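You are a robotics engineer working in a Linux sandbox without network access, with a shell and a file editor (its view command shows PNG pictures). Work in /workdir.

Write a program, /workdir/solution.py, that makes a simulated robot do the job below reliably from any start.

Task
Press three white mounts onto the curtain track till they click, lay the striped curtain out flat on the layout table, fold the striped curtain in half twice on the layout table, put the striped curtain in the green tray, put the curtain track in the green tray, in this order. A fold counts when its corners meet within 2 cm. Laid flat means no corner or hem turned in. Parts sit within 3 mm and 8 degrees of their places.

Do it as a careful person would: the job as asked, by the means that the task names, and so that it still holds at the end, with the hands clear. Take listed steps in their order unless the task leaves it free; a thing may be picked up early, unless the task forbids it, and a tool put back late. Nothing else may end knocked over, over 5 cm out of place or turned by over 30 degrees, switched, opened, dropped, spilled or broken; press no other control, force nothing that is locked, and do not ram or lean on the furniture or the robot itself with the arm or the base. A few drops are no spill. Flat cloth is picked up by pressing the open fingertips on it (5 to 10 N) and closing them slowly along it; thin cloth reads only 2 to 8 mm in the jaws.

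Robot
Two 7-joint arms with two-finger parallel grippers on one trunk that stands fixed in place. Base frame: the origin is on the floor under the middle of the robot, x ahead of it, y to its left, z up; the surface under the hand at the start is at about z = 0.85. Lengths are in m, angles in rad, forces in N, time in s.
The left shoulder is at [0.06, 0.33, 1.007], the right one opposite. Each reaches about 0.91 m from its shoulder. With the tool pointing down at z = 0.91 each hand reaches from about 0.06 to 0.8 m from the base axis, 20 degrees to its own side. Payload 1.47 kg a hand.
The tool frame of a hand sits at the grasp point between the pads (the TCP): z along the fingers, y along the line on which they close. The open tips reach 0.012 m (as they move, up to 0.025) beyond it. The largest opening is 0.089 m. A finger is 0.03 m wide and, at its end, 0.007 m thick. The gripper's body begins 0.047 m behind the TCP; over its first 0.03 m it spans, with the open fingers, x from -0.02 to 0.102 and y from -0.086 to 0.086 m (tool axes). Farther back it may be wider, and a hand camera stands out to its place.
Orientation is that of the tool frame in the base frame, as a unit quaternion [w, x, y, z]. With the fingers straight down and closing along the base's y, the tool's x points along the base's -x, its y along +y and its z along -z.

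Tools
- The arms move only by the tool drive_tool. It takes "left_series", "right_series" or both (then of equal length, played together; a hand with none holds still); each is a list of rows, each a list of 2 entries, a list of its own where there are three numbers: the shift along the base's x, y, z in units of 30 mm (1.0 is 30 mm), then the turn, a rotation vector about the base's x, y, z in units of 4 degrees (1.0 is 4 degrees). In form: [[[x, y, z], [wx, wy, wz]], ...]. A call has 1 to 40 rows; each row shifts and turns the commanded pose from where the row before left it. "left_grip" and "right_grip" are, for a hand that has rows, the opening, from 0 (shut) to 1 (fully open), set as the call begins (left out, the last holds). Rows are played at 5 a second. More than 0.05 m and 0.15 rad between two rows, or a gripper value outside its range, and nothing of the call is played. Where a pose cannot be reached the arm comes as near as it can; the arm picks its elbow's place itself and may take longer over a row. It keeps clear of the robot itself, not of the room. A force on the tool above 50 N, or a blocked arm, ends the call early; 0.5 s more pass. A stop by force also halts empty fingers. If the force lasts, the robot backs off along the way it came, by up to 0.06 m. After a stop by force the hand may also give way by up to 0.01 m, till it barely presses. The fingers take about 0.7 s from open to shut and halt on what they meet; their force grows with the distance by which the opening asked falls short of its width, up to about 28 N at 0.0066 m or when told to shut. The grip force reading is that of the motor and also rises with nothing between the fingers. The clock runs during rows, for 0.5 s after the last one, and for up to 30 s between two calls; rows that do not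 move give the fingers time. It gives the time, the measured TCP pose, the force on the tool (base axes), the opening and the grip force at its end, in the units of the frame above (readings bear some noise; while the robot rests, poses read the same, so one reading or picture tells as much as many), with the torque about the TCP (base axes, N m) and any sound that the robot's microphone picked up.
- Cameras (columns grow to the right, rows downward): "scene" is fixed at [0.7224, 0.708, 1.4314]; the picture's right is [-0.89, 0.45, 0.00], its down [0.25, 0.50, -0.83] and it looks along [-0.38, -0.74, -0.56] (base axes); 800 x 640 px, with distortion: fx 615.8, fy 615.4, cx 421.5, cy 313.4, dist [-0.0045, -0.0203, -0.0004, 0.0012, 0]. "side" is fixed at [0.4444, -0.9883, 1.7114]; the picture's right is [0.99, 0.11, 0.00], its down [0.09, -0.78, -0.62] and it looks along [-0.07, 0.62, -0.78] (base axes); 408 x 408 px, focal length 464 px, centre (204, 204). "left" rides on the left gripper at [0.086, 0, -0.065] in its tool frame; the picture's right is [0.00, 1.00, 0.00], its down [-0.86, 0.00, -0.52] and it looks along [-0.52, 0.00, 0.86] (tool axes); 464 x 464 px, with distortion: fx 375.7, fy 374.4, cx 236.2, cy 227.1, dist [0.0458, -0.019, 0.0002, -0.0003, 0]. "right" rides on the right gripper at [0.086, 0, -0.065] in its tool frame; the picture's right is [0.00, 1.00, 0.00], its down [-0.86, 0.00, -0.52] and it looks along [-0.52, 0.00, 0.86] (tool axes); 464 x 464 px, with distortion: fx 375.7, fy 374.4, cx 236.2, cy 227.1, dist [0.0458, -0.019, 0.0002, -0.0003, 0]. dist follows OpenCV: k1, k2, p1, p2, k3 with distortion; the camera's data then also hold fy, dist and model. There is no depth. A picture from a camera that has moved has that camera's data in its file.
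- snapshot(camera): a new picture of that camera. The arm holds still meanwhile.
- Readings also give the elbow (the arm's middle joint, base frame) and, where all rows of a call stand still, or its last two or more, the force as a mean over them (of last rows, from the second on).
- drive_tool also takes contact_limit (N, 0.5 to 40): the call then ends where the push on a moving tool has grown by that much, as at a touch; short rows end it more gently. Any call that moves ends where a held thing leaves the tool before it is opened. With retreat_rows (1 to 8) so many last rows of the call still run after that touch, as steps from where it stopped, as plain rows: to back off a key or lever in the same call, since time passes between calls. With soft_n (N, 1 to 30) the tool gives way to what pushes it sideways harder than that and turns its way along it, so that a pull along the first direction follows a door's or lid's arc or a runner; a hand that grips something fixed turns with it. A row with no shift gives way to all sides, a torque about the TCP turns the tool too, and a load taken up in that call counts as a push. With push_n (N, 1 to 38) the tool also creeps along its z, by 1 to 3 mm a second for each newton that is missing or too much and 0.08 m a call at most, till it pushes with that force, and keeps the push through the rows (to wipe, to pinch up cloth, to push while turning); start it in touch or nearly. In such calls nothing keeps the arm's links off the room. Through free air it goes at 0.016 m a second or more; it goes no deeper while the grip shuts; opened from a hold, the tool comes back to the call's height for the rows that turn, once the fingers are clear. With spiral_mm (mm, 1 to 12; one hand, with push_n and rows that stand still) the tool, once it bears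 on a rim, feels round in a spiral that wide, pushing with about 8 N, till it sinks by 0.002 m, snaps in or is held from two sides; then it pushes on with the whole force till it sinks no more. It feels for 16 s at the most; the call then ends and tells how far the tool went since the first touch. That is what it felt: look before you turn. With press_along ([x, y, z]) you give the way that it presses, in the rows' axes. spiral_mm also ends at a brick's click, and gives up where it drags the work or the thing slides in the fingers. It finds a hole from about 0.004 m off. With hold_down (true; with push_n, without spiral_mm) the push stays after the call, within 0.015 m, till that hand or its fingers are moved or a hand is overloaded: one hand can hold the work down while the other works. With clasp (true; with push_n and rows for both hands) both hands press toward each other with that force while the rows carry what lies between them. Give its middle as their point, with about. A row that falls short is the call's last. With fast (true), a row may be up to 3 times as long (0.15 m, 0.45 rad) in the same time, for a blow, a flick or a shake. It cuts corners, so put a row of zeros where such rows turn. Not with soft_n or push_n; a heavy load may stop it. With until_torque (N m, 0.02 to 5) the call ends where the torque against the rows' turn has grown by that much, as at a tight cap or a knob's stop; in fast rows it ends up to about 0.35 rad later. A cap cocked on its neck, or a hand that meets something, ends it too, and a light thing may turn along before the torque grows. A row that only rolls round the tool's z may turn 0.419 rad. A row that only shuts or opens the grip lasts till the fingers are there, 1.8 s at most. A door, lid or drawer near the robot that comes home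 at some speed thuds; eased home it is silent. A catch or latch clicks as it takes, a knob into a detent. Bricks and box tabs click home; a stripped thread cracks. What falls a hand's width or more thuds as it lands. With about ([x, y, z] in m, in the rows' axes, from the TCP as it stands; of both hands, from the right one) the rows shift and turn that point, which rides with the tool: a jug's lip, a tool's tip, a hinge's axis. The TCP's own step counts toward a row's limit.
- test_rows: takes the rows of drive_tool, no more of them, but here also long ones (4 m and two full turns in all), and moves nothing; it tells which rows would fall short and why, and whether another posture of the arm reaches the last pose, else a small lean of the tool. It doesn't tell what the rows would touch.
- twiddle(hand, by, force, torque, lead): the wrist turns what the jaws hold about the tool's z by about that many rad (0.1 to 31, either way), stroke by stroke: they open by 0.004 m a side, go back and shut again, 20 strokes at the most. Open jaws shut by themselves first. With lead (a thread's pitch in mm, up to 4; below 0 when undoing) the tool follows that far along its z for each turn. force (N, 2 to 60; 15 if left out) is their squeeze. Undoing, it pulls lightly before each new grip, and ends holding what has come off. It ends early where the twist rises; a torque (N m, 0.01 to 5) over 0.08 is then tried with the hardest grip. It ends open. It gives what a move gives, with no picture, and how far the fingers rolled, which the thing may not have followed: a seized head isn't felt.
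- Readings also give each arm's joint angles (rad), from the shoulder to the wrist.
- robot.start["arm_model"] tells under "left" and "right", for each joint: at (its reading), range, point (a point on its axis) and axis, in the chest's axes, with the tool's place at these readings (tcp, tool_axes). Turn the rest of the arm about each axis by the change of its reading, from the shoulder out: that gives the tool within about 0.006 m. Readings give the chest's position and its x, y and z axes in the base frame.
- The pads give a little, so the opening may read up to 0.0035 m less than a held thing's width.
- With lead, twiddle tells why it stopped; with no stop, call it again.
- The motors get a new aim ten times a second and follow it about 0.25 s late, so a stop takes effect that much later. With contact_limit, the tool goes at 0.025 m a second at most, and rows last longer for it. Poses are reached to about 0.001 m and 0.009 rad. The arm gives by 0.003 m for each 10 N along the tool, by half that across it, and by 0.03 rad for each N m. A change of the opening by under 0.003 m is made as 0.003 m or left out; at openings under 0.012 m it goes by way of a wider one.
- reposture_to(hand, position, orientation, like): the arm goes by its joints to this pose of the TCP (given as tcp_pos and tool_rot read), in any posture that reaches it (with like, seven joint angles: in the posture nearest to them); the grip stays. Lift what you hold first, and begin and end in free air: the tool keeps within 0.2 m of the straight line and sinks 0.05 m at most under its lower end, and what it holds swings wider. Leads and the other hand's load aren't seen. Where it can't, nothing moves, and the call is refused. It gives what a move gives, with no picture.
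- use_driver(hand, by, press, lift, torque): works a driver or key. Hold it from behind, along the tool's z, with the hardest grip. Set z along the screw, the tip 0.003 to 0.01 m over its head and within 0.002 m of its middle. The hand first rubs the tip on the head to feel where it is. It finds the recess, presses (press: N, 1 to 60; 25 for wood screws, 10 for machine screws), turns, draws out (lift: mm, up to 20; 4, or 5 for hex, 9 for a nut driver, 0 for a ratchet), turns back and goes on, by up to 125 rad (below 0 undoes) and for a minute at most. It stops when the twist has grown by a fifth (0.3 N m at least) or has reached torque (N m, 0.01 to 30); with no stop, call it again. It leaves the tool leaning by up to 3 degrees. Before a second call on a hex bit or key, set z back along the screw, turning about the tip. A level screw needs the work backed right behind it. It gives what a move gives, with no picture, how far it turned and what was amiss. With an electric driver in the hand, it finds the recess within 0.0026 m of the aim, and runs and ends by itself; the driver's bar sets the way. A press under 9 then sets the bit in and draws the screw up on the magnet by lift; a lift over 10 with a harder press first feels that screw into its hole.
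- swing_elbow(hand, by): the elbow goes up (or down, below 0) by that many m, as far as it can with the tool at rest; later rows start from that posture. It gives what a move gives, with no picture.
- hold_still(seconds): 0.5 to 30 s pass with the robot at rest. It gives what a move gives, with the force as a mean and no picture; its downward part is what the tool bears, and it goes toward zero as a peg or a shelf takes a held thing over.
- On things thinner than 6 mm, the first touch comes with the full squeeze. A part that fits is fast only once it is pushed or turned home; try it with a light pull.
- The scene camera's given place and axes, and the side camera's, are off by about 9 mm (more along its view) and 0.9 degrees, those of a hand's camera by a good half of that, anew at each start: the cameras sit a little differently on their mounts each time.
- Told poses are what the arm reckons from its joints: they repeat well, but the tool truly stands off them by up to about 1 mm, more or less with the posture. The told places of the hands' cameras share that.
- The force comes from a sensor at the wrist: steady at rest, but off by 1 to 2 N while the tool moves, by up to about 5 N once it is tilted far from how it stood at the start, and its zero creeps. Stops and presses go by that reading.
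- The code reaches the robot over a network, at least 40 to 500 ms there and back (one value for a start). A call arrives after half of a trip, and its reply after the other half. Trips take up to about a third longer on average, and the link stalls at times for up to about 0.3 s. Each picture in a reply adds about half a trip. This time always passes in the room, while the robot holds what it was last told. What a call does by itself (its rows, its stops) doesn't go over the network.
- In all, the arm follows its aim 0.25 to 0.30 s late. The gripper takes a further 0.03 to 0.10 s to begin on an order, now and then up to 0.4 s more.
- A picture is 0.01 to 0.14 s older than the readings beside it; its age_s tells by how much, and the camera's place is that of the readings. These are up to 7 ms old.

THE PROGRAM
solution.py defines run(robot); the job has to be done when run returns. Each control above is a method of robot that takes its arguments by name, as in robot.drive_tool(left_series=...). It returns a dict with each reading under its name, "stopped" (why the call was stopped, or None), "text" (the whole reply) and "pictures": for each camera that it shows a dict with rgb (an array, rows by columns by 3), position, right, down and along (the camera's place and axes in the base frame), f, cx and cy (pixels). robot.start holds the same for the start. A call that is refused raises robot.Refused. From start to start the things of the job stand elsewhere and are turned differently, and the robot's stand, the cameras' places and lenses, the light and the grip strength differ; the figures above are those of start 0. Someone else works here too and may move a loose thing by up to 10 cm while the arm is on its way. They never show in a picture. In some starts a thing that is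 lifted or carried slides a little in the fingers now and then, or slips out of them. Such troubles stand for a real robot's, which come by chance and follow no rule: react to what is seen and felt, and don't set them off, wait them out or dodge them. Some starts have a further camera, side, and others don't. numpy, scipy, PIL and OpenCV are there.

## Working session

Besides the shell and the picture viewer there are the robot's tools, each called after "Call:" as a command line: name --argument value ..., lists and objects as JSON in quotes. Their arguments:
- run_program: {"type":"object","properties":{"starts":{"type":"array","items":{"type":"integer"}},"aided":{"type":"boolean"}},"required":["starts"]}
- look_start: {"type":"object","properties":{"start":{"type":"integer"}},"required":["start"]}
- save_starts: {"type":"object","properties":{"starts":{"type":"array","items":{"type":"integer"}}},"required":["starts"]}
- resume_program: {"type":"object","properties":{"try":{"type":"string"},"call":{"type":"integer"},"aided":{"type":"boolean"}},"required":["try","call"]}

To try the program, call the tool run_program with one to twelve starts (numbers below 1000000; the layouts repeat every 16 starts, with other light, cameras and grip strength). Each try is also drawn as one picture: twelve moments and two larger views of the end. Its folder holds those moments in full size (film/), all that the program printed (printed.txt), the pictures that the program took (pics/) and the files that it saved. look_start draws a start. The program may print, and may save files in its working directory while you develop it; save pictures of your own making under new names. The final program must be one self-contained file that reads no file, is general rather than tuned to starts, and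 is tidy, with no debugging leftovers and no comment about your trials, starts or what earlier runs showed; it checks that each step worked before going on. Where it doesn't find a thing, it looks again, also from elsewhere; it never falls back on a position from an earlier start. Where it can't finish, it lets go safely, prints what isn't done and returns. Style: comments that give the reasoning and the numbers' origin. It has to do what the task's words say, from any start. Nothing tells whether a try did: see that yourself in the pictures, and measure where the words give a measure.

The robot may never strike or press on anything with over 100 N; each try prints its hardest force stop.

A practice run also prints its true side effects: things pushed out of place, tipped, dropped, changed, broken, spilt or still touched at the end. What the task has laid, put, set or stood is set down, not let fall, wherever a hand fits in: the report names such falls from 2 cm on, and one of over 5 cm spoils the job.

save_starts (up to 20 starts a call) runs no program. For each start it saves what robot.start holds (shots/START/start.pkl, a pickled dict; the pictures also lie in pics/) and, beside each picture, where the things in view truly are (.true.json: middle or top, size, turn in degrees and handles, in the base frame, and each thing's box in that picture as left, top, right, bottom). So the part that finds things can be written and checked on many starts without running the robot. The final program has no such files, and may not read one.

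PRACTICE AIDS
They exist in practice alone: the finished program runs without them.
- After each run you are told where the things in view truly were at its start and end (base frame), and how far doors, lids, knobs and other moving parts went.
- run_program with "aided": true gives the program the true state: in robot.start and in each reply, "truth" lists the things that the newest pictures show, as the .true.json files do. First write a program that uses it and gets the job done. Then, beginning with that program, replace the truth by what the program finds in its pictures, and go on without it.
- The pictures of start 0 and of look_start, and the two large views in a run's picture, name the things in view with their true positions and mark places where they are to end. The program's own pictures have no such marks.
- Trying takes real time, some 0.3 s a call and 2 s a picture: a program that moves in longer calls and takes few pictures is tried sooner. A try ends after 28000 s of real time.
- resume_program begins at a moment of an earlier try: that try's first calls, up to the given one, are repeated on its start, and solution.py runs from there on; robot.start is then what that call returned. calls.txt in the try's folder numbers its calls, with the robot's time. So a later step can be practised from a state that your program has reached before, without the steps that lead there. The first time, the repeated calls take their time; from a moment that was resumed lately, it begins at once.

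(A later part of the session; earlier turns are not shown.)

```bash
cd /workdir; for n in 0 1 2; do echo == $n; head -$((n==0?16:18)) runs/009_start$n/log.txt | sed 's/, / /g'; done; tail -12 runs/009_start1/log.txt | grep -o "err [0-9]*" | tr '\n' ' '; tail -12 runs/009_start0/log.txt | grep -o "err [0-9]*" | tr '\n' ' '
```

```text
== 0
start l [0.8 -0.4 -0.2 1.8 -0.1 1.7 -2.5] elb [0.03 0.38 1.3]  | start r [1.2 -0.5 -0.4 1.9 -0.2 1.7 -2.4] elb [0.04 -0.43 1.29]  | t 0
survey l [0.1 -0.5 0.0 1.9 -0.1 1.2 0.2] elb [-0.03 0.34 1.29] err 1 | survey r [0.4 -0.5 -0.1 1.8 -0.2 1.2 0.3] elb [-0.02 -0.37 1.29] err 0 | t 3
far l [0.2 0.7 0.1 1.1 -0.0 1.4 0.2] elb [0.28 0.29 1.2] err 2 | far r [0.3 -0.7 -0.4 2.2 -0.3 1.6 -0.1] elb [-0.08 -0.4 1.26]  | t 6
cross l [0.6 0.8 -0.1 0.9 0.1 1.5 2.0] elb [0.27 0.2 1.18] err 1 | cross r [0.3 -0.7 -0.5 2.2 -0.3 1.6 -0.1] elb [-0.08 -0.4 1.26]  | t 8
cross2 l [0.7 0.7 0.4 1.0 -0.3 1.4 -0.5] elb [0.23 0.17 1.19] err 1 | cross2 r [0.3 -0.7 -0.4 2.2 -0.3 1.6 -0.1] elb [-0.08 -0.4 1.26]  | t 12
far l [-0.1 -0.6 -0.2 2.2 -0.1 1.6 -0.3] elb [-0.07 0.32 1.27]  | far r [0.4 0.7 -0.3 1.0 0.2 1.4 0.1] elb [0.28 -0.26 1.19] err 1 | t 15
cross l [-0.1 -0.6 -0.2 2.2 -0.1 1.6 -0.3] elb [-0.07 0.32 1.28]  | cross r [0.8 0.8 -0.5 0.9 0.4 1.5 1.9] elb [0.25 -0.18 1.17] err 0 | t 17
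cross2 l [-0.1 -0.6 -0.2 2.2 -0.1 1.6 -0.3] elb [-0.07 0.32 1.28]  | cross2 r [0.9 0.7 0.0 1.0 -0.0 1.4 -0.6] elb [0.2 -0.15 1.2] err 1 | t 20
look l [-0.3 -0.3 1.0 1.3 -0.1 1.6 0.8] elb [0.02 0.27 1.3] err 1 | look r [0.3 -0.7 -0.5 2.2 -0.3 1.6 -0.1] elb [-0.08 -0.4 1.26]  | t 23
pair l [0.1 -0.6 0.4 2.5 0.2 1.2 0.1] elb [-0.07 0.32 1.28] err 2 | pair r [0.7 0.9 0.0 0.8 -0.0 1.5 1.2] elb [0.26 -0.17 1.16] err 1 | t 26
hang l [0.5 -0.5 0.2 1.5 0.1 2.1 -0.9] elb [-0.03 0.37 1.29] err 1 | hang r [0.7 -0.5 0.1 1.5 0.0 2.1 2.4] elb [-0.01 -0.39 1.29] err 1 | t 29
laid l [0.3 0.7 -0.0 1.1 0.0 1.4 -1.3] elb [0.28 0.26 1.19] err 1 | laid r [0.4 0.7 -0.2 1.1 0.2 1.4 1.8] elb [0.28 -0.24 1.19] err 1 | t 32
near l [0.5 -0.6 0.1 2.6 0.1 1.1 2.2] elb [-0.04 0.38 1.28] err 1 | near r [0.7 -0.6 -0.1 2.6 -0.0 1.1 2.3] elb [-0.02 -0.41 1.28] err 0 | t 35
tray l [0.7 -0.9 -0.7 2.2 -0.5 1.7 0.2] elb [-0.07 0.49 1.22]  | tray r [1.0 -0.7 -1.3 2.1 -0.7 1.3 -0.1] elb [0.0 -0.51 1.24] err 1 | t 37
survey l [0.9 -0.5 -0.4 1.8 -0.5 1.3 0.5] elb [0.01 0.43 1.28] err 1 | survey r [0.9 -0.6 -0.4 1.8 -0.5 1.3 0.5] elb [0.01 -0.44 1.28] err 1 | t 39
far l [0.6 0.8 -0.6 1.0 0.4 1.5 0.0] elb [0.28 0.23 1.19] err 2 | far r [0.8 -0.9 -0.7 2.2 -0.5 1.8 0.2] elb [-0.07 -0.5 1.21]  | t 41
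== 1
start l [1.4 -0.9 -0.5 2.0 -0.4 2.0 -2.2] elb [0.05 0.53 1.23]  | start r [0.8 -0.2 -0.1 1.9 -0.0 1.5 -2.5] elb [0.05 -0.35 1.3]  | t 0
near l [0.6 -0.4 -0.3 2.0 -0.1 1.5 0.3] elb [0.02 0.38 1.3] err 1 | near r [0.2 -0.4 0.0 2.0 0.0 1.5 0.2] elb [0.01 -0.34 1.3] err 0 | t 3
refused it found no way there; nothing moved
rep l [-2.4 0.4 2.7 2.0 -0.2 1.5 0.4] elb [0.02 0.39 1.3]  | rep r [0.2 -0.4 0.0 2.0 0.0 1.5 0.2] elb [0.01 -0.34 1.3]  | t 8
survey l [-2.4 0.5 2.8 1.8 -0.4 1.3 0.4] elb [-0.0 0.42 1.29] err 1 | survey r [0.2 -0.5 0.0 1.8 -0.1 1.2 0.2] elb [-0.03 -0.34 1.29] err 1 | t 10
far l [-2.6 -0.8 2.5 1.0 0.4 1.4 0.0] elb [0.28 0.24 1.19] err 1 | far r [0.1 -0.7 -0.3 2.2 -0.2 1.6 -0.2] elb [-0.08 -0.36 1.27]  | t 12
cross l [-2.2 -0.9 2.3 0.9 0.6 1.6 1.8] elb [0.25 0.16 1.16] err 1 | cross r [0.1 -0.7 -0.3 2.2 -0.2 1.6 -0.2] elb [-0.08 -0.36 1.27]  | t 14
cross2 l [-1.9 -0.8 2.6 1.0 0.4 1.4 -0.8] elb [0.17 0.12 1.19] err 1 | cross2 r [0.1 -0.7 -0.3 2.2 -0.2 1.6 -0.2] elb [-0.08 -0.36 1.27]  | t 18
far l [-2.4 0.9 2.5 2.2 -0.5 1.8 0.2] elb [-0.07 0.5 1.21]  | far r [0.3 0.7 -0.1 1.1 0.1 1.4 0.2] elb [0.28 -0.28 1.2] err 1 | t 21
cross l [-2.4 0.9 2.5 2.2 -0.5 1.8 0.2] elb [-0.07 0.5 1.21]  | cross r [0.7 0.8 -0.3 0.9 0.2 1.5 2.0] elb [0.26 -0.19 1.17] err 0 | t 23
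cross2 l [-2.4 0.9 2.5 2.2 -0.5 1.8 0.2] elb [-0.07 0.5 1.21]  | cross2 r [0.8 0.7 0.3 1.0 -0.2 1.4 -0.6] elb [0.22 -0.16 1.19] err 1 | t 26
look l [-1.5 0.1 2.7 1.2 -0.6 1.8 1.0] elb [0.08 0.31 1.3] err 1 | look r [0.1 -0.7 -0.3 2.2 -0.2 1.6 -0.2] elb [-0.08 -0.36 1.27]  | t 30
pair l [-1.6 0.9 2.3 2.5 -0.6 1.4 0.8] elb [0.09 0.54 1.22] err 1 | pair r [0.6 0.9 0.2 0.8 -0.2 1.5 1.3] elb [0.27 -0.18 1.16] err 1 | t 33
hang l [-1.0 0.7 2.6 1.5 -0.4 2.2 -0.1] elb [0.15 0.44 1.27] err 0 | hang r [0.5 -0.5 0.2 1.5 0.1 2.1 2.3] elb [-0.03 -0.37 1.29] err 1 | t 36
laid l [-0.3 1.1 1.4 1.0 -1.1 1.7 -0.9] elb [0.33 0.36 1.13] err 1 | laid r [0.3 0.7 0.0 1.1 -0.0 1.4 1.9] elb [0.28 -0.26 1.2] err 1 | t 38
near l [-1.6 0.7 2.4 2.6 -0.5 1.2 2.7] elb [0.08 0.5 1.25] err 1 | near r [0.5 -0.6 0.1 2.6 0.1 1.1 2.2] elb [-0.04 -0.38 1.28] err 1 | t 42
tray l [-1.6 1.4 2.5 2.1 -0.9 2.3 0.8] elb [0.07 0.62 1.09]  | tray r [0.8 -0.3 -1.3 2.1 -0.4 1.2 -0.4] elb [0.04 -0.43 1.29] err 1 | t 44
survey l [-1.3 1.0 2.5 1.8 -1.1 1.8 0.9] elb [0.15 0.53 1.21] err 1 | survey r [0.6 -0.5 -0.3 1.8 -0.3 1.3 0.4] elb [-0.01 -0.4 1.29] err 1 | t 47
== 2
start l [1.0 -0.4 -0.3 1.8 -0.1 1.7 -2.5] elb [0.03 0.4 1.3]  | start r [0.9 -0.3 -0.3 1.9 -0.1 1.5 -2.5] elb [0.04 -0.38 1.3]  | t 0
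survey l [0.2 -0.5 -0.0 1.8 -0.1 1.2 0.2] elb [-0.02 0.35 1.29] err 1 | survey r [0.2 -0.5 -0.0 1.8 -0.1 1.2 0.2] elb [-0.02 -0.35 1.29] err 1 | t 3
rep l [-2.7 0.5 3.0 1.8 -0.2 1.3 0.3] elb [-0.02 0.38 1.29]  | rep r [-2.7 0.5 3.0 1.8 -0.2 1.3 0.3] elb [-0.02 -0.38 1.29]  | t 12
survey l [-2.7 0.5 3.0 1.8 -0.2 1.3 0.3] elb [-0.02 0.38 1.29] err 1 | survey r [-2.7 0.5 3.0 1.8 -0.2 1.3 0.3] elb [-0.02 -0.38 1.29] err 1 | t 13
far l [-2.6 -0.8 2.5 1.0 0.4 1.4 0.0] elb [0.28 0.23 1.19] err 1 | far r [-2.6 0.8 2.6 2.2 -0.4 1.7 0.1] elb [-0.08 -0.45 1.24]  | t 16
cross l [-2.2 -0.9 2.3 0.9 0.6 1.5 1.8] elb [0.25 0.16 1.16] err 1 | cross r [-2.6 0.8 2.6 2.2 -0.4 1.7 0.1] elb [-0.08 -0.45 1.24]  | t 19
cross2 l [-1.9 -0.8 2.6 1.0 0.4 1.4 -0.8] elb [0.17 0.12 1.19] err 1 | cross2 r [-2.6 0.8 2.6 2.2 -0.4 1.7 0.1] elb [-0.08 -0.45 1.24]  | t 22
far l [-2.4 0.9 2.5 2.2 -0.5 1.8 0.2] elb [-0.07 0.5 1.22]  | far r [-2.6 -0.8 2.5 1.0 0.4 1.4 -0.0] elb [0.27 -0.23 1.19] err 1 | t 25
cross l [-2.4 0.9 2.5 2.2 -0.5 1.8 0.2] elb [-0.07 0.5 1.22]  | cross r [-2.2 -0.9 2.3 0.9 0.7 1.6 1.8] elb [0.25 -0.16 1.16] err 1 | t 27
cross2 l [-2.4 0.9 2.5 2.2 -0.5 1.8 0.2] elb [-0.07 0.5 1.22]  | cross2 r [-1.9 -0.8 2.6 1.0 0.4 1.4 -0.8] elb [0.17 -0.12 1.19] err 1 | t 31
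look l [-1.5 0.1 2.7 1.2 -0.6 1.8 1.0] elb [0.08 0.32 1.3] err 1 | look r [-2.3 0.9 2.5 2.2 -0.5 1.8 0.2] elb [-0.07 -0.51 1.21]  | t 34
pair l [-1.5 0.9 2.3 2.5 -0.7 1.4 0.9] elb [0.1 0.54 1.21] err 1 | pair r [-2.2 -0.9 2.6 0.8 0.4 1.6 1.1] elb [0.24 -0.15 1.15] err 0 | t 38
hang l [-1.0 0.7 2.6 1.5 -0.4 2.2 -0.1] elb [0.16 0.44 1.26] err 1 | hang r [-1.7 0.5 2.8 1.5 -0.2 2.1 2.7] elb [0.07 -0.43 1.28] err 0 | t 40
laid l [-0.3 1.2 1.5 1.0 -1.2 1.7 -0.9] elb [0.33 0.36 1.12] err 2 | laid r [-2.4 -0.9 2.3 1.1 0.6 1.5 1.6] elb [0.27 -0.19 1.17] err 2 | t 43
near l [-1.6 0.8 2.4 2.6 -0.5 1.3 2.7] elb [0.1 0.51 1.24] err 1 | near r [-1.7 0.7 2.5 2.6 -0.4 1.2 2.6] elb [0.07 -0.49 1.26] err 3 | t 47
tray l [-1.6 1.5 2.5 2.1 -0.9 2.3 0.8] elb [0.08 0.62 1.08]  | tray r [-1.9 1.4 2.0 2.0 -1.2 1.9 0.2] elb [0.02 -0.61 1.09] err 1 | t 49
survey l [-1.2 1.0 2.5 1.7 -1.2 1.9 0.9] elb [0.16 0.53 1.2] err 1 | survey r [-1.5 0.8 2.5 1.8 -0.9 1.6 0.8] elb [0.1 -0.51 1.24] err 1 | t 52
far l [-0.4 1.2 1.6 1.0 -1.3 1.8 0.6] elb [0.33 0.39 1.12] err 1 | far r [-1.9 1.3 2.5 2.1 -0.8 2.1 0.6] elb [0.01 -0.6 1.13]  | t 55
err 1 err 2 err 1 err 1 err 1 err 1 err 0 err 0 err 2 err 1 err 1 err 1 err 1 err 1 err 1 err 1 err 2 err 1 err 1 err 1 err 1 err 1 err 1 err 1 err 2 err 0 err 1 err 1 err 1 err 1 err 1 err 0 
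```

```bash
cd /workdir && ls && ls prog dev && wc -l prog/*.py && cat prog/10_base.py prog/20_pictures.py
```

```text
dev
mont.py
pics
prog
runs
shots
solution.py
src
start0
summ.py
tools.py
view
dev:
build.sh
cal_test.py
ls.py
off.py
stages.py
t1.py
t10.py
t11.py
t12.py
t2.py
t3.py
t4.py
t5.py
t6.py
t7.py
t8.py
t9.py
var1.py
wrap.py

prog:
10_base.py
20_pictures.py
30_parts.py
40_cloth.py
50_arms.py
60_track.py
70_curtain.py
80_run.py
  124 prog/10_base.py
  190 prog/20_pictures.py
  166 prog/30_parts.py
  164 prog/40_cloth.py
  124 prog/50_arms.py
  306 prog/60_track.py
  248 prog/70_curtain.py
   14 prog/80_run.py
 1336 total
"""Fit three mounts to a curtain track, lay out and fold a curtain, and put both in the tray.

All looking is done with the two hand cameras, which are first calibrated on the grain of the
table. Every step is a loop of look, act, look again, so whatever slips or is moved is simply
found anew. Sizes of things were measured in the pictures; those of the robot are from its data.
"""
import math
from dataclasses import dataclass, replace

import cv2
import numpy as np
from scipy.optimize import least_squares
from scipy.spatial.transform import Rotation

PI = math.pi
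HANDS = ('left', 'right')
SIDE = {'left': 1, 'right': -1}
OTHER = {'left': 'right', 'right': 'left'}
SHOULDER = {'left': np.array([0.06, 0.33, 1.007]), 'right': np.array([0.06, -0.33, 1.007])}
OPEN = 0.089                        # widest opening of the jaws
TIP = 0.025                         # fingertips beyond the TCP with the jaws nearly shut
TABLE = 0.85

MOUNT_HEIGHT, MOUNT_HEAD = 0.022, 0.026
TRACK_LENGTH, TRACK_WIDTH, TRACK_TOP = 0.312, 0.018, TABLE + 0.012
STUD_PITCH, STUD_HEIGHT, STUD_WIDTH = 0.115, 0.008, 0.0055
CLOTH_LONG, CLOTH_SHORT = 0.40, 0.32    # the white tape runs along a long edge
TRAY_SIZE, TRAY_RIM, TRAY_FLOOR = (0.37, 0.28), TABLE + 0.035, TABLE + 0.004


class GiveUp(Exception):
    """A step could not be done, even after trying again."""


# ---------------------------------------------------------------------------------- geometry

def wrap(angle):
    return (angle + PI) % (2 * PI) - PI


def unit(angle):
    return np.array([math.cos(angle), math.sin(angle)])


def heading(v):
    return math.atan2(v[1], v[0])


def norm(v):
    return np.linalg.norm(v, axis=-1)


def normal(v):
    """The level vector turned a quarter turn to the left."""
    return np.array([-v[1], v[0]])


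def at_height(xy, z):
    xy = np.asarray(xy, float)[..., :2]
    return np.concatenate([xy, np.full(xy.shape[:-1] + (1,), z)], -1)


@dataclass
class Pose:
    """A tool pose. At yaw 0 the fingers point down and the camera is on the robot's side; the
    tool is then tilted so that the fingers point along `lean`, whose length is the angle."""
    p: np.ndarray
    yaw: float
    lean: np.ndarray = (0.0, 0.0)

    def __post_init__(self):
        self.p, self.lean = np.array(self.p, float), np.array(self.lean, float)

    def axes(self):
        tilt = Rotation.from_rotvec([self.lean[1], -self.lean[0], 0])
        return (tilt * Rotation.from_rotvec([0, 0, self.yaw])).as_matrix() @ np.diag([-1., 1., -1.])

    def toward(self, other, t):
        return Pose(self.p + t * (other.p - self.p), self.yaw + t * (other.yaw - self.yaw),
                    self.lean + t * (other.lean - self.lean))

    def at(self, p):
        return replace(self, p=p)

    def z(self, z):
        return self.at(at_height(self.p, z))

    def up(self, dz):
        return self.z(self.p[2] + dz)

    def drawn_back(self, distance):
        """Moved back along the fingers."""
        return self.at(self.p - distance * self.axes()[:, 2])


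def azimuth(hand, p):
    return heading(np.asarray(p)[:2] - SHOULDER[hand][:2])


def legal(hand, pose):
    """The same pose with its yaw in the one turn that the last joint allows. That turn begins
    at the arm's azimuth; crossing its end would swing the elbow down onto the table."""
    start = azimuth(hand, pose.p)
    return replace(pose, yaw=start + SIDE[hand] * ((SIDE[hand] * (pose.yaw - start)) % (2 * PI)))


def yaw_room(hand, pose):
    """How far the last joint is from its limit, in rad."""
    return abs(wrap(pose.yaw - azimuth(hand, pose.p)))


def reach_room(hand, pose):
    """Reach to spare, in m. By the arm model the wrist centre lies 0.247 behind the TCP and
    0.076 toward the shoulder, and gets at most 0.649 from the shoulder."""
    along = pose.axes()[:, 2]
    wrist = pose.p - 0.247 * along - SHOULDER[hand]
    outward = wrist - along * (wrist @ along)
    return 0.649 - norm(wrist - 0.076 * outward / norm(outward))


def feasible(hand, *poses):
    return all(reach_room(hand, p) > 0.008 and yaw_room(hand, p) > 0.45 for p in poses)


# ---------------------------------------------------------------------------------- pictures

class Picture:
    """A hand camera's picture, with its geometry and its colours relative to the table's wood.

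    Colour is kept as log(R/G) and log(G/B): these hardly change in shadow, and taking off the
    wood's own values removes the camera's colour cast.
    """

    def __init__(self, data, tool, opening, error=np.zeros(6)):
        self.told = np.array(data['position'], float), np.array(
            [data['right'], data['down'], data['along']], float).T
        self.lens = np.array([[data['f'], 0, data['cx']],
                              [0, data.get('fy', data['f']), data['cy']], [0, 0, 1]], float)
        self.dist = np.array(data.get('dist', [0] * 5), float)
        self.tool, self.opening = tool, opening
        self.correct(error)
        rgb = cv2.GaussianBlur(np.asarray(data['rgb'], np.float32), (0, 0), 0.7) + 4
        self.light = np.log(rgb.mean(2))
        red, yellow = np.log(rgb[..., 0] / rgb[..., 1]), np.log(rgb[..., 1] / rgb[..., 2])
        # Wood reads about (0.22, 0.35) and fills most of any view; home in on its own value.
        wood = np.array([0.22, 0.35])
        for spread in (0.2, 0.12, 0.08):
            near = (abs(red - wood[0]) < spread) & (abs(yellow - wood[1]) < 1.4 * spread)
            if near.any():
                wood = np.median(red[near]), np.median(yellow[near])
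        self.red, self.yellow = red - np.float32(wood[0]), yellow - np.float32(wood[1])
        self.light -= np.median(self.light[near] if near.any() else self.light)

    def correct(self, error):
        """Apply the camera's mounting error: a shift and a turn in its own axes."""
        position, axes = self.told
        self.position = position + axes @ error[:3]
        self.axes = axes @ Rotation.from_rotvec(error[3:]).as_matrix()

    def pixel(self, points):
        q = (np.asarray(points, float) - self.position) @ self.axes
        depth = np.maximum(q[..., 2], 1e-3)
        x, y = q[..., 0] / depth, q[..., 1] / depth
        k1, k2, p1, p2, k3 = self.dist
        r2 = np.minimum(x * x + y * y, 1.5)     # the lens model only holds inside the picture
        gain = 1 + r2 * (k1 + r2 * (k2 + r2 * k3))
        u = x * gain + 2 * p1 * x * y + p2 * (r2 + 2 * x * x)
        v = y * gain + p1 * (r2 + 2 * y * y) + 2 * p2 * x * y
        return np.stack([u, v], -1) * np.diag(self.lens)[:2] + self.lens[:2, 2]

    def point(self, pixels, z):
        """Where the rays of these pixels (n by 2) meet the level z."""
        flat = cv2.undistortPoints(np.asarray(pixels, float)[:, None], self.lens, self.dist)[:, 0]
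        rays = at_height(flat, 1.0) @ self.axes.T
        return (self.position + rays * (z - self.position[2]) / rays[:, 2:])[:, :2]

    def clear(self):
        """1 where the view is not hidden by the hand's own fingers and their links."""
        mask = np.ones(self.light.shape, np.uint8)
        half, tip = self.opening / 2, TIP + 0.001 - 1.64 * self.opening ** 2
        for side in (-1, 1):
            hull = [[x, side * y, z] for x in (-0.016, 0.016) for y, z in (
                (half - 0.001, tip), (half + 0.009, tip), (half - 0.001, -0.05),
                (half + 0.018, tip - 0.03), (half + 0.045, -0.05))]
            outline = self.pixel(self.tool.p + np.array(hull) @ self.tool.axes().T)
            cv2.fillConvexPoly(mask, cv2.convexHull(outline.round().astype(np.int32)), 0)
        return mask


class Plan:
    """Pictures redrawn from straight above on the level z, in a grid that is turned by `turn`
    about `origin`. Each cell comes from the picture that sees it most steeply."""

    def __init__(self, pictures, z, cell, origin, half_size, turn=0.0):
        self.cell, self.origin = cell, np.asarray(origin, float)[:2]
        self.frame = np.array([unit(turn), normal(unit(turn))])
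        self.middle = np.round(np.broadcast_to(half_size, 2) / cell).astype(int)
        shape = tuple(2 * self.middle + 1)
        self.xy = self.place(np.stack(np.indices(shape), -1))
        self.light, self.red, self.yellow = np.zeros((3,) + shape, np.float32)
        best = np.full(shape, np.inf)
        for picture in pictures:
            uv = picture.pixel(at_height(self.xy, z)).astype(np.float32)
            warp = lambda image: cv2.remap(image, uv[..., 0], uv[..., 1], cv2.INTER_LINEAR)
            off = norm(self.xy - picture.position[:2])
            use = (warp(picture.clear().astype(np.float32)) > 0.99) & (off < best)
            best[use] = off[use]
            for name in ('light', 'red', 'yellow'):
                getattr(self, name)[use] = warp(getattr(picture, name))[use]
        self.seen = np.isfinite(best)
        # White, grey and black read about (-0.17, -0.27): `pale` is 1 there and 0 on wood.
        self.pale = -(self.red + self.yellow) / 0.44
        self.wood = self.seen & (abs(self.red) < 0.11) & (abs(self.pale) < 0.55) \
            & (self.light > -1.1)
        self.grey = np.clip((self.pale - 0.3) / 0.4, 0, 1) * self.seen \
            * (self.pale < 2) * (self.red > -0.42) * (self.red < 0.05)

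    def place(self, index):
        return self.origin + (np.asarray(index) - self.middle) * self.cell @ self.frame

    def index(self, xy):
        return (np.asarray(xy)[..., :2] - self.origin) @ self.frame.T / self.cell + self.middle

    def sample(self, image, xy):
        index = self.index(xy).astype(np.float32)
        rows = index.reshape(-1, index.shape[-2] if index.ndim > 1 else 1, 2)
        values = cv2.remap(image.astype(np.float32), rows[..., 1], rows[..., 0], cv2.INTER_LINEAR)
        return values.reshape(index.shape[:-1])

    def morph(self, mask, operation, diameter):
        size = int(round(diameter / self.cell)) | 1
        disc = cv2.getStructuringElement(cv2.MORPH_ELLIPSE, (size, size))
        return cv2.morphologyEx(mask.astype(np.uint8), operation, disc) > 0

    def opened(self, mask, diameter):
        return self.morph(mask, cv2.MORPH_OPEN, diameter)

    def closed(self, mask, diameter):
        return self.morph(mask, cv2.MORPH_CLOSE, diameter)

    def distance(self, mask):
        """Distance from each cell to the mask, in m."""
        return cv2.distanceTransform((~mask).astype(np.uint8), cv2.DIST_L2, 5) * self.cell

    def blurred(self, image, sigma):
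        return cv2.GaussianBlur(image.astype(np.float32), (0, 0), sigma / self.cell)


def peak(scores):
    """The index of the highest score, to a fraction of a cell, and that score."""
    top = np.unravel_index(scores.argmax(), scores.shape)
    index = np.array(top, float)
    for axis, i in enumerate(top):
        if 0 < i < scores.shape[axis] - 1:
            low, mid, high = (scores[top[:axis] + (i + k,) + top[axis + 1:]] for k in (-1, 0, 1))
            index[axis] += 0.5 * (low - high) / min(low - 2 * mid + high, -1e-9)
    return index, scores[top]


def largest(mask):
    count, labels, stats, _ = cv2.connectedComponentsWithStats(mask.astype(np.uint8))
    return labels == 1 + np.argmax(stats[1:, cv2.CC_STAT_AREA]) if count > 1 else mask


def match_grain(pictures, search):
    """Spots of the table's grain seen in two pictures: (i, j, pixels in i, pixels in j)."""
    half, plans = 16, []       # patches of 33 mm hold a knot or two
    for picture in pictures:
        plan = Plan([picture], TABLE, 0.001, (0.52, 0.05), (0.33, 0.5))
        grain = plan.blurred(plan.light, 0.001) - plan.blurred(plan.light, 0.004)
        flat = plan.distance(plan.opened(~plan.wood, 0.005)) > 0.022
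        plans.append((grain, flat))
    reach, matches = half + search, []
    inner = np.zeros_like(flat)
    inner[reach:-reach, reach:-reach] = True
    for i, (grain, flat) in enumerate(plans):
        for j, (other, other_flat) in enumerate(plans[:i]):
            spots = cv2.goodFeaturesToTrack(grain, 40, 0.01, 15, blockSize=7,
                                            mask=(flat & other_flat & inner).astype(np.uint8))
            pairs = []
            for col, row in [] if spots is None else spots[:, 0].astype(int):
                cut = lambda image, n: image[row - n:row + n + 1, col - n:col + n + 1]
                shift, score = peak(cv2.matchTemplate(cut(other, reach), cut(grain, half),
                                                      cv2.TM_CCOEFF_NORMED))
                if score > 0.7 and abs(shift - search).max() < search:
                    pairs.append([[row, col], [row, col] + shift - search])
            if len(pairs) > 2:
                spots = at_height(plan.place(pairs), TABLE)
                matches.append((i, j, pictures[i].pixel(spots[:, 0]),
                                pictures[j].pixel(spots[:, 1])))
    return matches


def camera_errors(shots):
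    """Mounting errors of the hand cameras that make all (hand, picture) agree about the table."""
    pictures = [picture for _, picture in shots]
    spread = np.tile([0.005] * 3 + [0.009] * 3, 2)      # as the robot's data give it

    def misfit(errors):
        for hand, picture in shots:
            picture.correct(errors.reshape(2, 6)[HANDS.index(hand)])
        gaps = [(pictures[i].point(a, TABLE) - pictures[j].point(b, TABLE)).ravel() / 0.0005
                for i, j, a, b in matches]
        return np.concatenate(gaps + [errors / spread])

    errors = np.zeros(12)
    for search in (28, 5):                              # mm: first wide, then fine
        matches = match_grain(pictures, search)
        for loss in ('soft_l1', 'cauchy'):
            errors = least_squares(misfit, errors, loss=loss, x_scale=spread).x
        misfit(errors)
    return dict(zip(HANDS, errors.reshape(2, 6)))
```

```bash
cd /workdir && cat prog/30_parts.py
```

```text
# ---------------------------------------------------------------------------------- finding parts

def ring(centre, radius, count=16):
    angles = np.arange(count) * 2 * PI / count
    return centre + radius * np.stack([np.cos(angles), np.sin(angles)], -1)


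def dark_dots(plan, least):
    """Centres of the small dark spots on a grey or white ground, the darkest first."""
    dots = plan.blurred(plan.light, 0.005) - plan.blurred(plan.light, 0.0015)
    dots[plan.blurred(plan.grey, 0.005) < 0.65] = 0
    tops = np.argwhere((dots > least) & (dots == cv2.dilate(dots, np.ones((7, 7))))
                       & (plan.distance(~plan.seen) > 0.004))
    found = []
    for row, col in sorted(tops, key=lambda top: -dots[tuple(top)]):
        if row > 0 and col > 0:
            found.append(plan.place(peak(dots[row - 1:row + 2, col - 1:col + 2])[0]
                                    + (row - 1, col - 1)))
    return found


def find_mounts(pictures, near, span, floor=TABLE):
    """Mounts that stand upright on `floor`: an evenly white disc with a dark dot in its middle.

    The dashes on the curtains' tape are oblong and paler (0.5 under their ground at most, the
    dots 0.6 and more), and the paint spots on the table have no dot. A quarter of the disc may
    be hidden, as under the edge of the curtain.
    """
    plan = Plan(pictures, floor + MOUNT_HEIGHT, 0.001, near, span)
    found = []
    for dot in dark_dots(plan, 0.1):
        face = np.median(plan.sample(plan.light, ring(dot, 0.006)))
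        depth = face - plan.sample(plan.light, dot)
        rim = ring(dot, 0.01)
        even = (plan.sample(plan.grey, rim) > 0.6) & (abs(plan.sample(plan.light, rim) - face) < 0.15)
        oblong = np.ptp(plan.sample(plan.light, ring(dot, 0.003))) > 0.35 * depth
        if depth > 0.5 and not oblong and even.mean() > 0.65:
            found.append(dot)
    return found


@dataclass
class Track:
    centre: np.ndarray
    angle: float

    def along(self, distance):
        return self.centre + np.multiply.outer(distance, unit(self.angle))

    def stud(self, number):
        """Studs are numbered -1, 0 and 1."""
        return self.along(number * STUD_PITCH)

    def outline(self):
        return self.along(np.linspace(-0.5, 0.5, 27) * TRACK_LENGTH)


def find_track(pictures, near, span):
    """The track: a grey bar with bare wood along both sides, which the curtains' tape lacks."""
    plan = Plan(pictures, TRACK_TOP, 0.003, near, span)
    offsets = (np.stack(np.indices((105, 105)), -1) - 52) * plan.cell
    best = (0, None)
    for angle in np.arange(0, PI, PI / 60):
        inside = abs(offsets @ unit(angle)) < 0.47 * TRACK_LENGTH
        across = offsets @ normal(unit(angle))
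        mean = lambda image, kernel: cv2.filter2D(image.astype(np.float32), -1, kernel / kernel.sum(),
                                                  borderType=cv2.BORDER_CONSTANT)
        sides = [mean(plan.wood, inside & (abs(across - v) < 0.003)) for v in (-0.02, 0.02)]
        index, score = peak(mean(plan.grey, inside & (abs(across) < 0.005))
                            + 0.4 * np.minimum(*sides))
        if score > best[0]:
            best = score, Track(plan.place(index), angle)
    return refine_track(pictures, best[1], 0.05) if best[0] > 0.8 else None


def refine_track(pictures, guess, slack):
    """Fit the track's long edges and the inner edges of its black end caps, starting from a
    guess that may be `slack` off lengthwise. None if it is not there; one end in view is enough."""
    track = fit_track_edges(pictures, guess, 0.45 * TRACK_LENGTH)
    if track is None:
        return None
    plan = Plan(pictures, TRACK_TOP, 0.0005, track.centre, (0.18 + slack, 0.005), track.angle)
    seen = plan.seen.all(1)
    light = np.where(seen, plan.light.mean(1), np.nan)
    spots = plan.middle[0] + np.arange(-slack, slack, plan.cell) / plan.cell
    read = lambda u: np.interp(spots + u / plan.cell, np.arange(len(light)), light)
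    cap = TRACK_LENGTH / 2 - 0.006          # the caps are 6 mm long
    step = sum(np.nan_to_num(read(end * (cap - 0.002)) - read(end * (cap + 0.002)))
               * np.nan_to_num(read(end * (cap + 0.003)) < -0.35) for end in (-1, 1))
    index, contrast = peak(step)
    return Track(track.along(index[0] * plan.cell - slack), track.angle) if contrast > 0.3 else None


def fit_track_edges(pictures, guess, half_length):
    """Shift and turn a stretch of track across its length so that its top face fits."""
    plan = Plan(pictures, TRACK_TOP, 0.0005, guess.centre, (half_length, 0.03), guess.angle)
    grey, light = plan.blurred(plan.grey, 0.0005), plan.blurred(plan.light, 0.0005)
    cells = lambda v: int(round(v / plan.cell))
    read = lambda image, v: np.roll(image, -cells(v), 1)
    edge, fit = TRACK_WIDTH / 2, 0
    for side in (-1, 1):
        inner, outer = side * (edge - 0.001), side * (edge + 0.001)
        # The side face that shows in slanted views may be grey too, but it is darker.
        fit = fit + (read(grey, inner) - read(grey, outer) + 0.5 * read(grey, side * 0.005)
                     + 0.5 * np.minimum(abs(read(light, inner) - read(light, outer)), 0.6)) \
            * read(plan.distance(~plan.seen) > 0.002, outer)
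    rows = np.flatnonzero(plan.seen[:, plan.middle[1]])[::4]
    if len(rows) < 20:
        return None
    u = (rows - rows.mean()) * plan.cell
    shifts, slopes = np.arange(-0.012, 0.012, plan.cell), np.arange(-0.1, 0.1, 0.002)
    cols = plan.middle[1] + (shifts[:, None, None] + slopes[:, None] * u) / plan.cell
    scores = fit[rows, np.clip(cols.round().astype(int), 0, fit.shape[1] - 1)].mean(-1)
    (shift, slope), score = peak(scores)
    if score < 1.2:
        return None
    slope = slopes[0] + slope * 0.002
    shift = shifts[0] + shift * plan.cell + slope * (plan.middle[0] - rows.mean()) * plan.cell
    return Track(guess.centre + shift * normal(unit(guess.angle)), guess.angle + slope)


def find_stud(picture, track, number):
    """A bare stud, from close by and from across the track. The track's edges give its place
    one way; the other way it is the only thing on the plain metal with two edges its width apart."""
    stretch = fit_track_edges([picture], Track(track.stud(number), track.angle), 0.03)
    if stretch is None:
        return None
    plan = Plan([picture], TRACK_TOP, 0.00025, stretch.centre, (0.025, 0.02), stretch.angle)
    slope = np.minimum(abs(np.gradient(plan.blurred(plan.light, 0.0003), axis=0)) / plan.cell, 250)
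    # Seen at a slant, the stud leans away from the camera; follow both flanks up its height.
    lean = (stretch.centre - picture.position[:2]) / (picture.position[2] - TRACK_TOP - STUD_HEIGHT)
    flank = normal(lean / norm(lean)) * STUD_WIDTH / 2
    offsets = np.arange(-0.008, 0.008, plan.cell)
    axis = stretch.along(offsets)[:, None] + np.linspace(0, STUD_HEIGHT, 12)[:, None] * lean
    flanks = [plan.sample(slope, axis + side * flank).mean(1) for side in (-1, 1)]
    outside = [plan.sample(slope, axis + side * 1.6 * flank).mean(1) for side in (-1, 1)]
    index, score = peak(np.sqrt(flanks[0] * flanks[1]) - np.mean(outside, 0))
    return stretch.along(offsets[0] + index[0] * plan.cell) if score > 20 else None


def find_held_mount(picture, below_tcp):
    """The dot of the mount in the jaws, if its top is still that far under the TCP."""
    plan = Plan([picture], picture.tool.p[2] - below_tcp, 0.0005, picture.tool.p, 0.02)
    dots = plan.blurred(plan.light, 0.004) - plan.blurred(plan.light, 0.0012)
    dots[plan.distance(~plan.seen) < 0.006] = 0
    index, contrast = peak(dots)
    return plan.place(index) if contrast > 0.15 else None


def green(plan):
    return plan.opened((plan.red < -0.45) & (plan.yellow > -0.1), 0.01)


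def find_tray(pictures, near):
    """Middle of the green tray and the direction of its long side, if it is wholly in view."""
    plan = Plan(pictures, TRAY_RIM, 0.002, near, 0.36)
    cells = np.argwhere(largest(green(plan)))
    if len(cells) < 100:
        return None
    corners = plan.place(cv2.boxPoints(cv2.minAreaRect(cells.astype(np.float32))))
    long, short = sorted(np.diff(corners[:3], axis=0), key=norm, reverse=True)
    if abs(np.array([norm(long), norm(short)]) - TRAY_SIZE).max() > 0.025:
        return None
    return corners.mean(0), heading(long * np.sign(long[0]))
```

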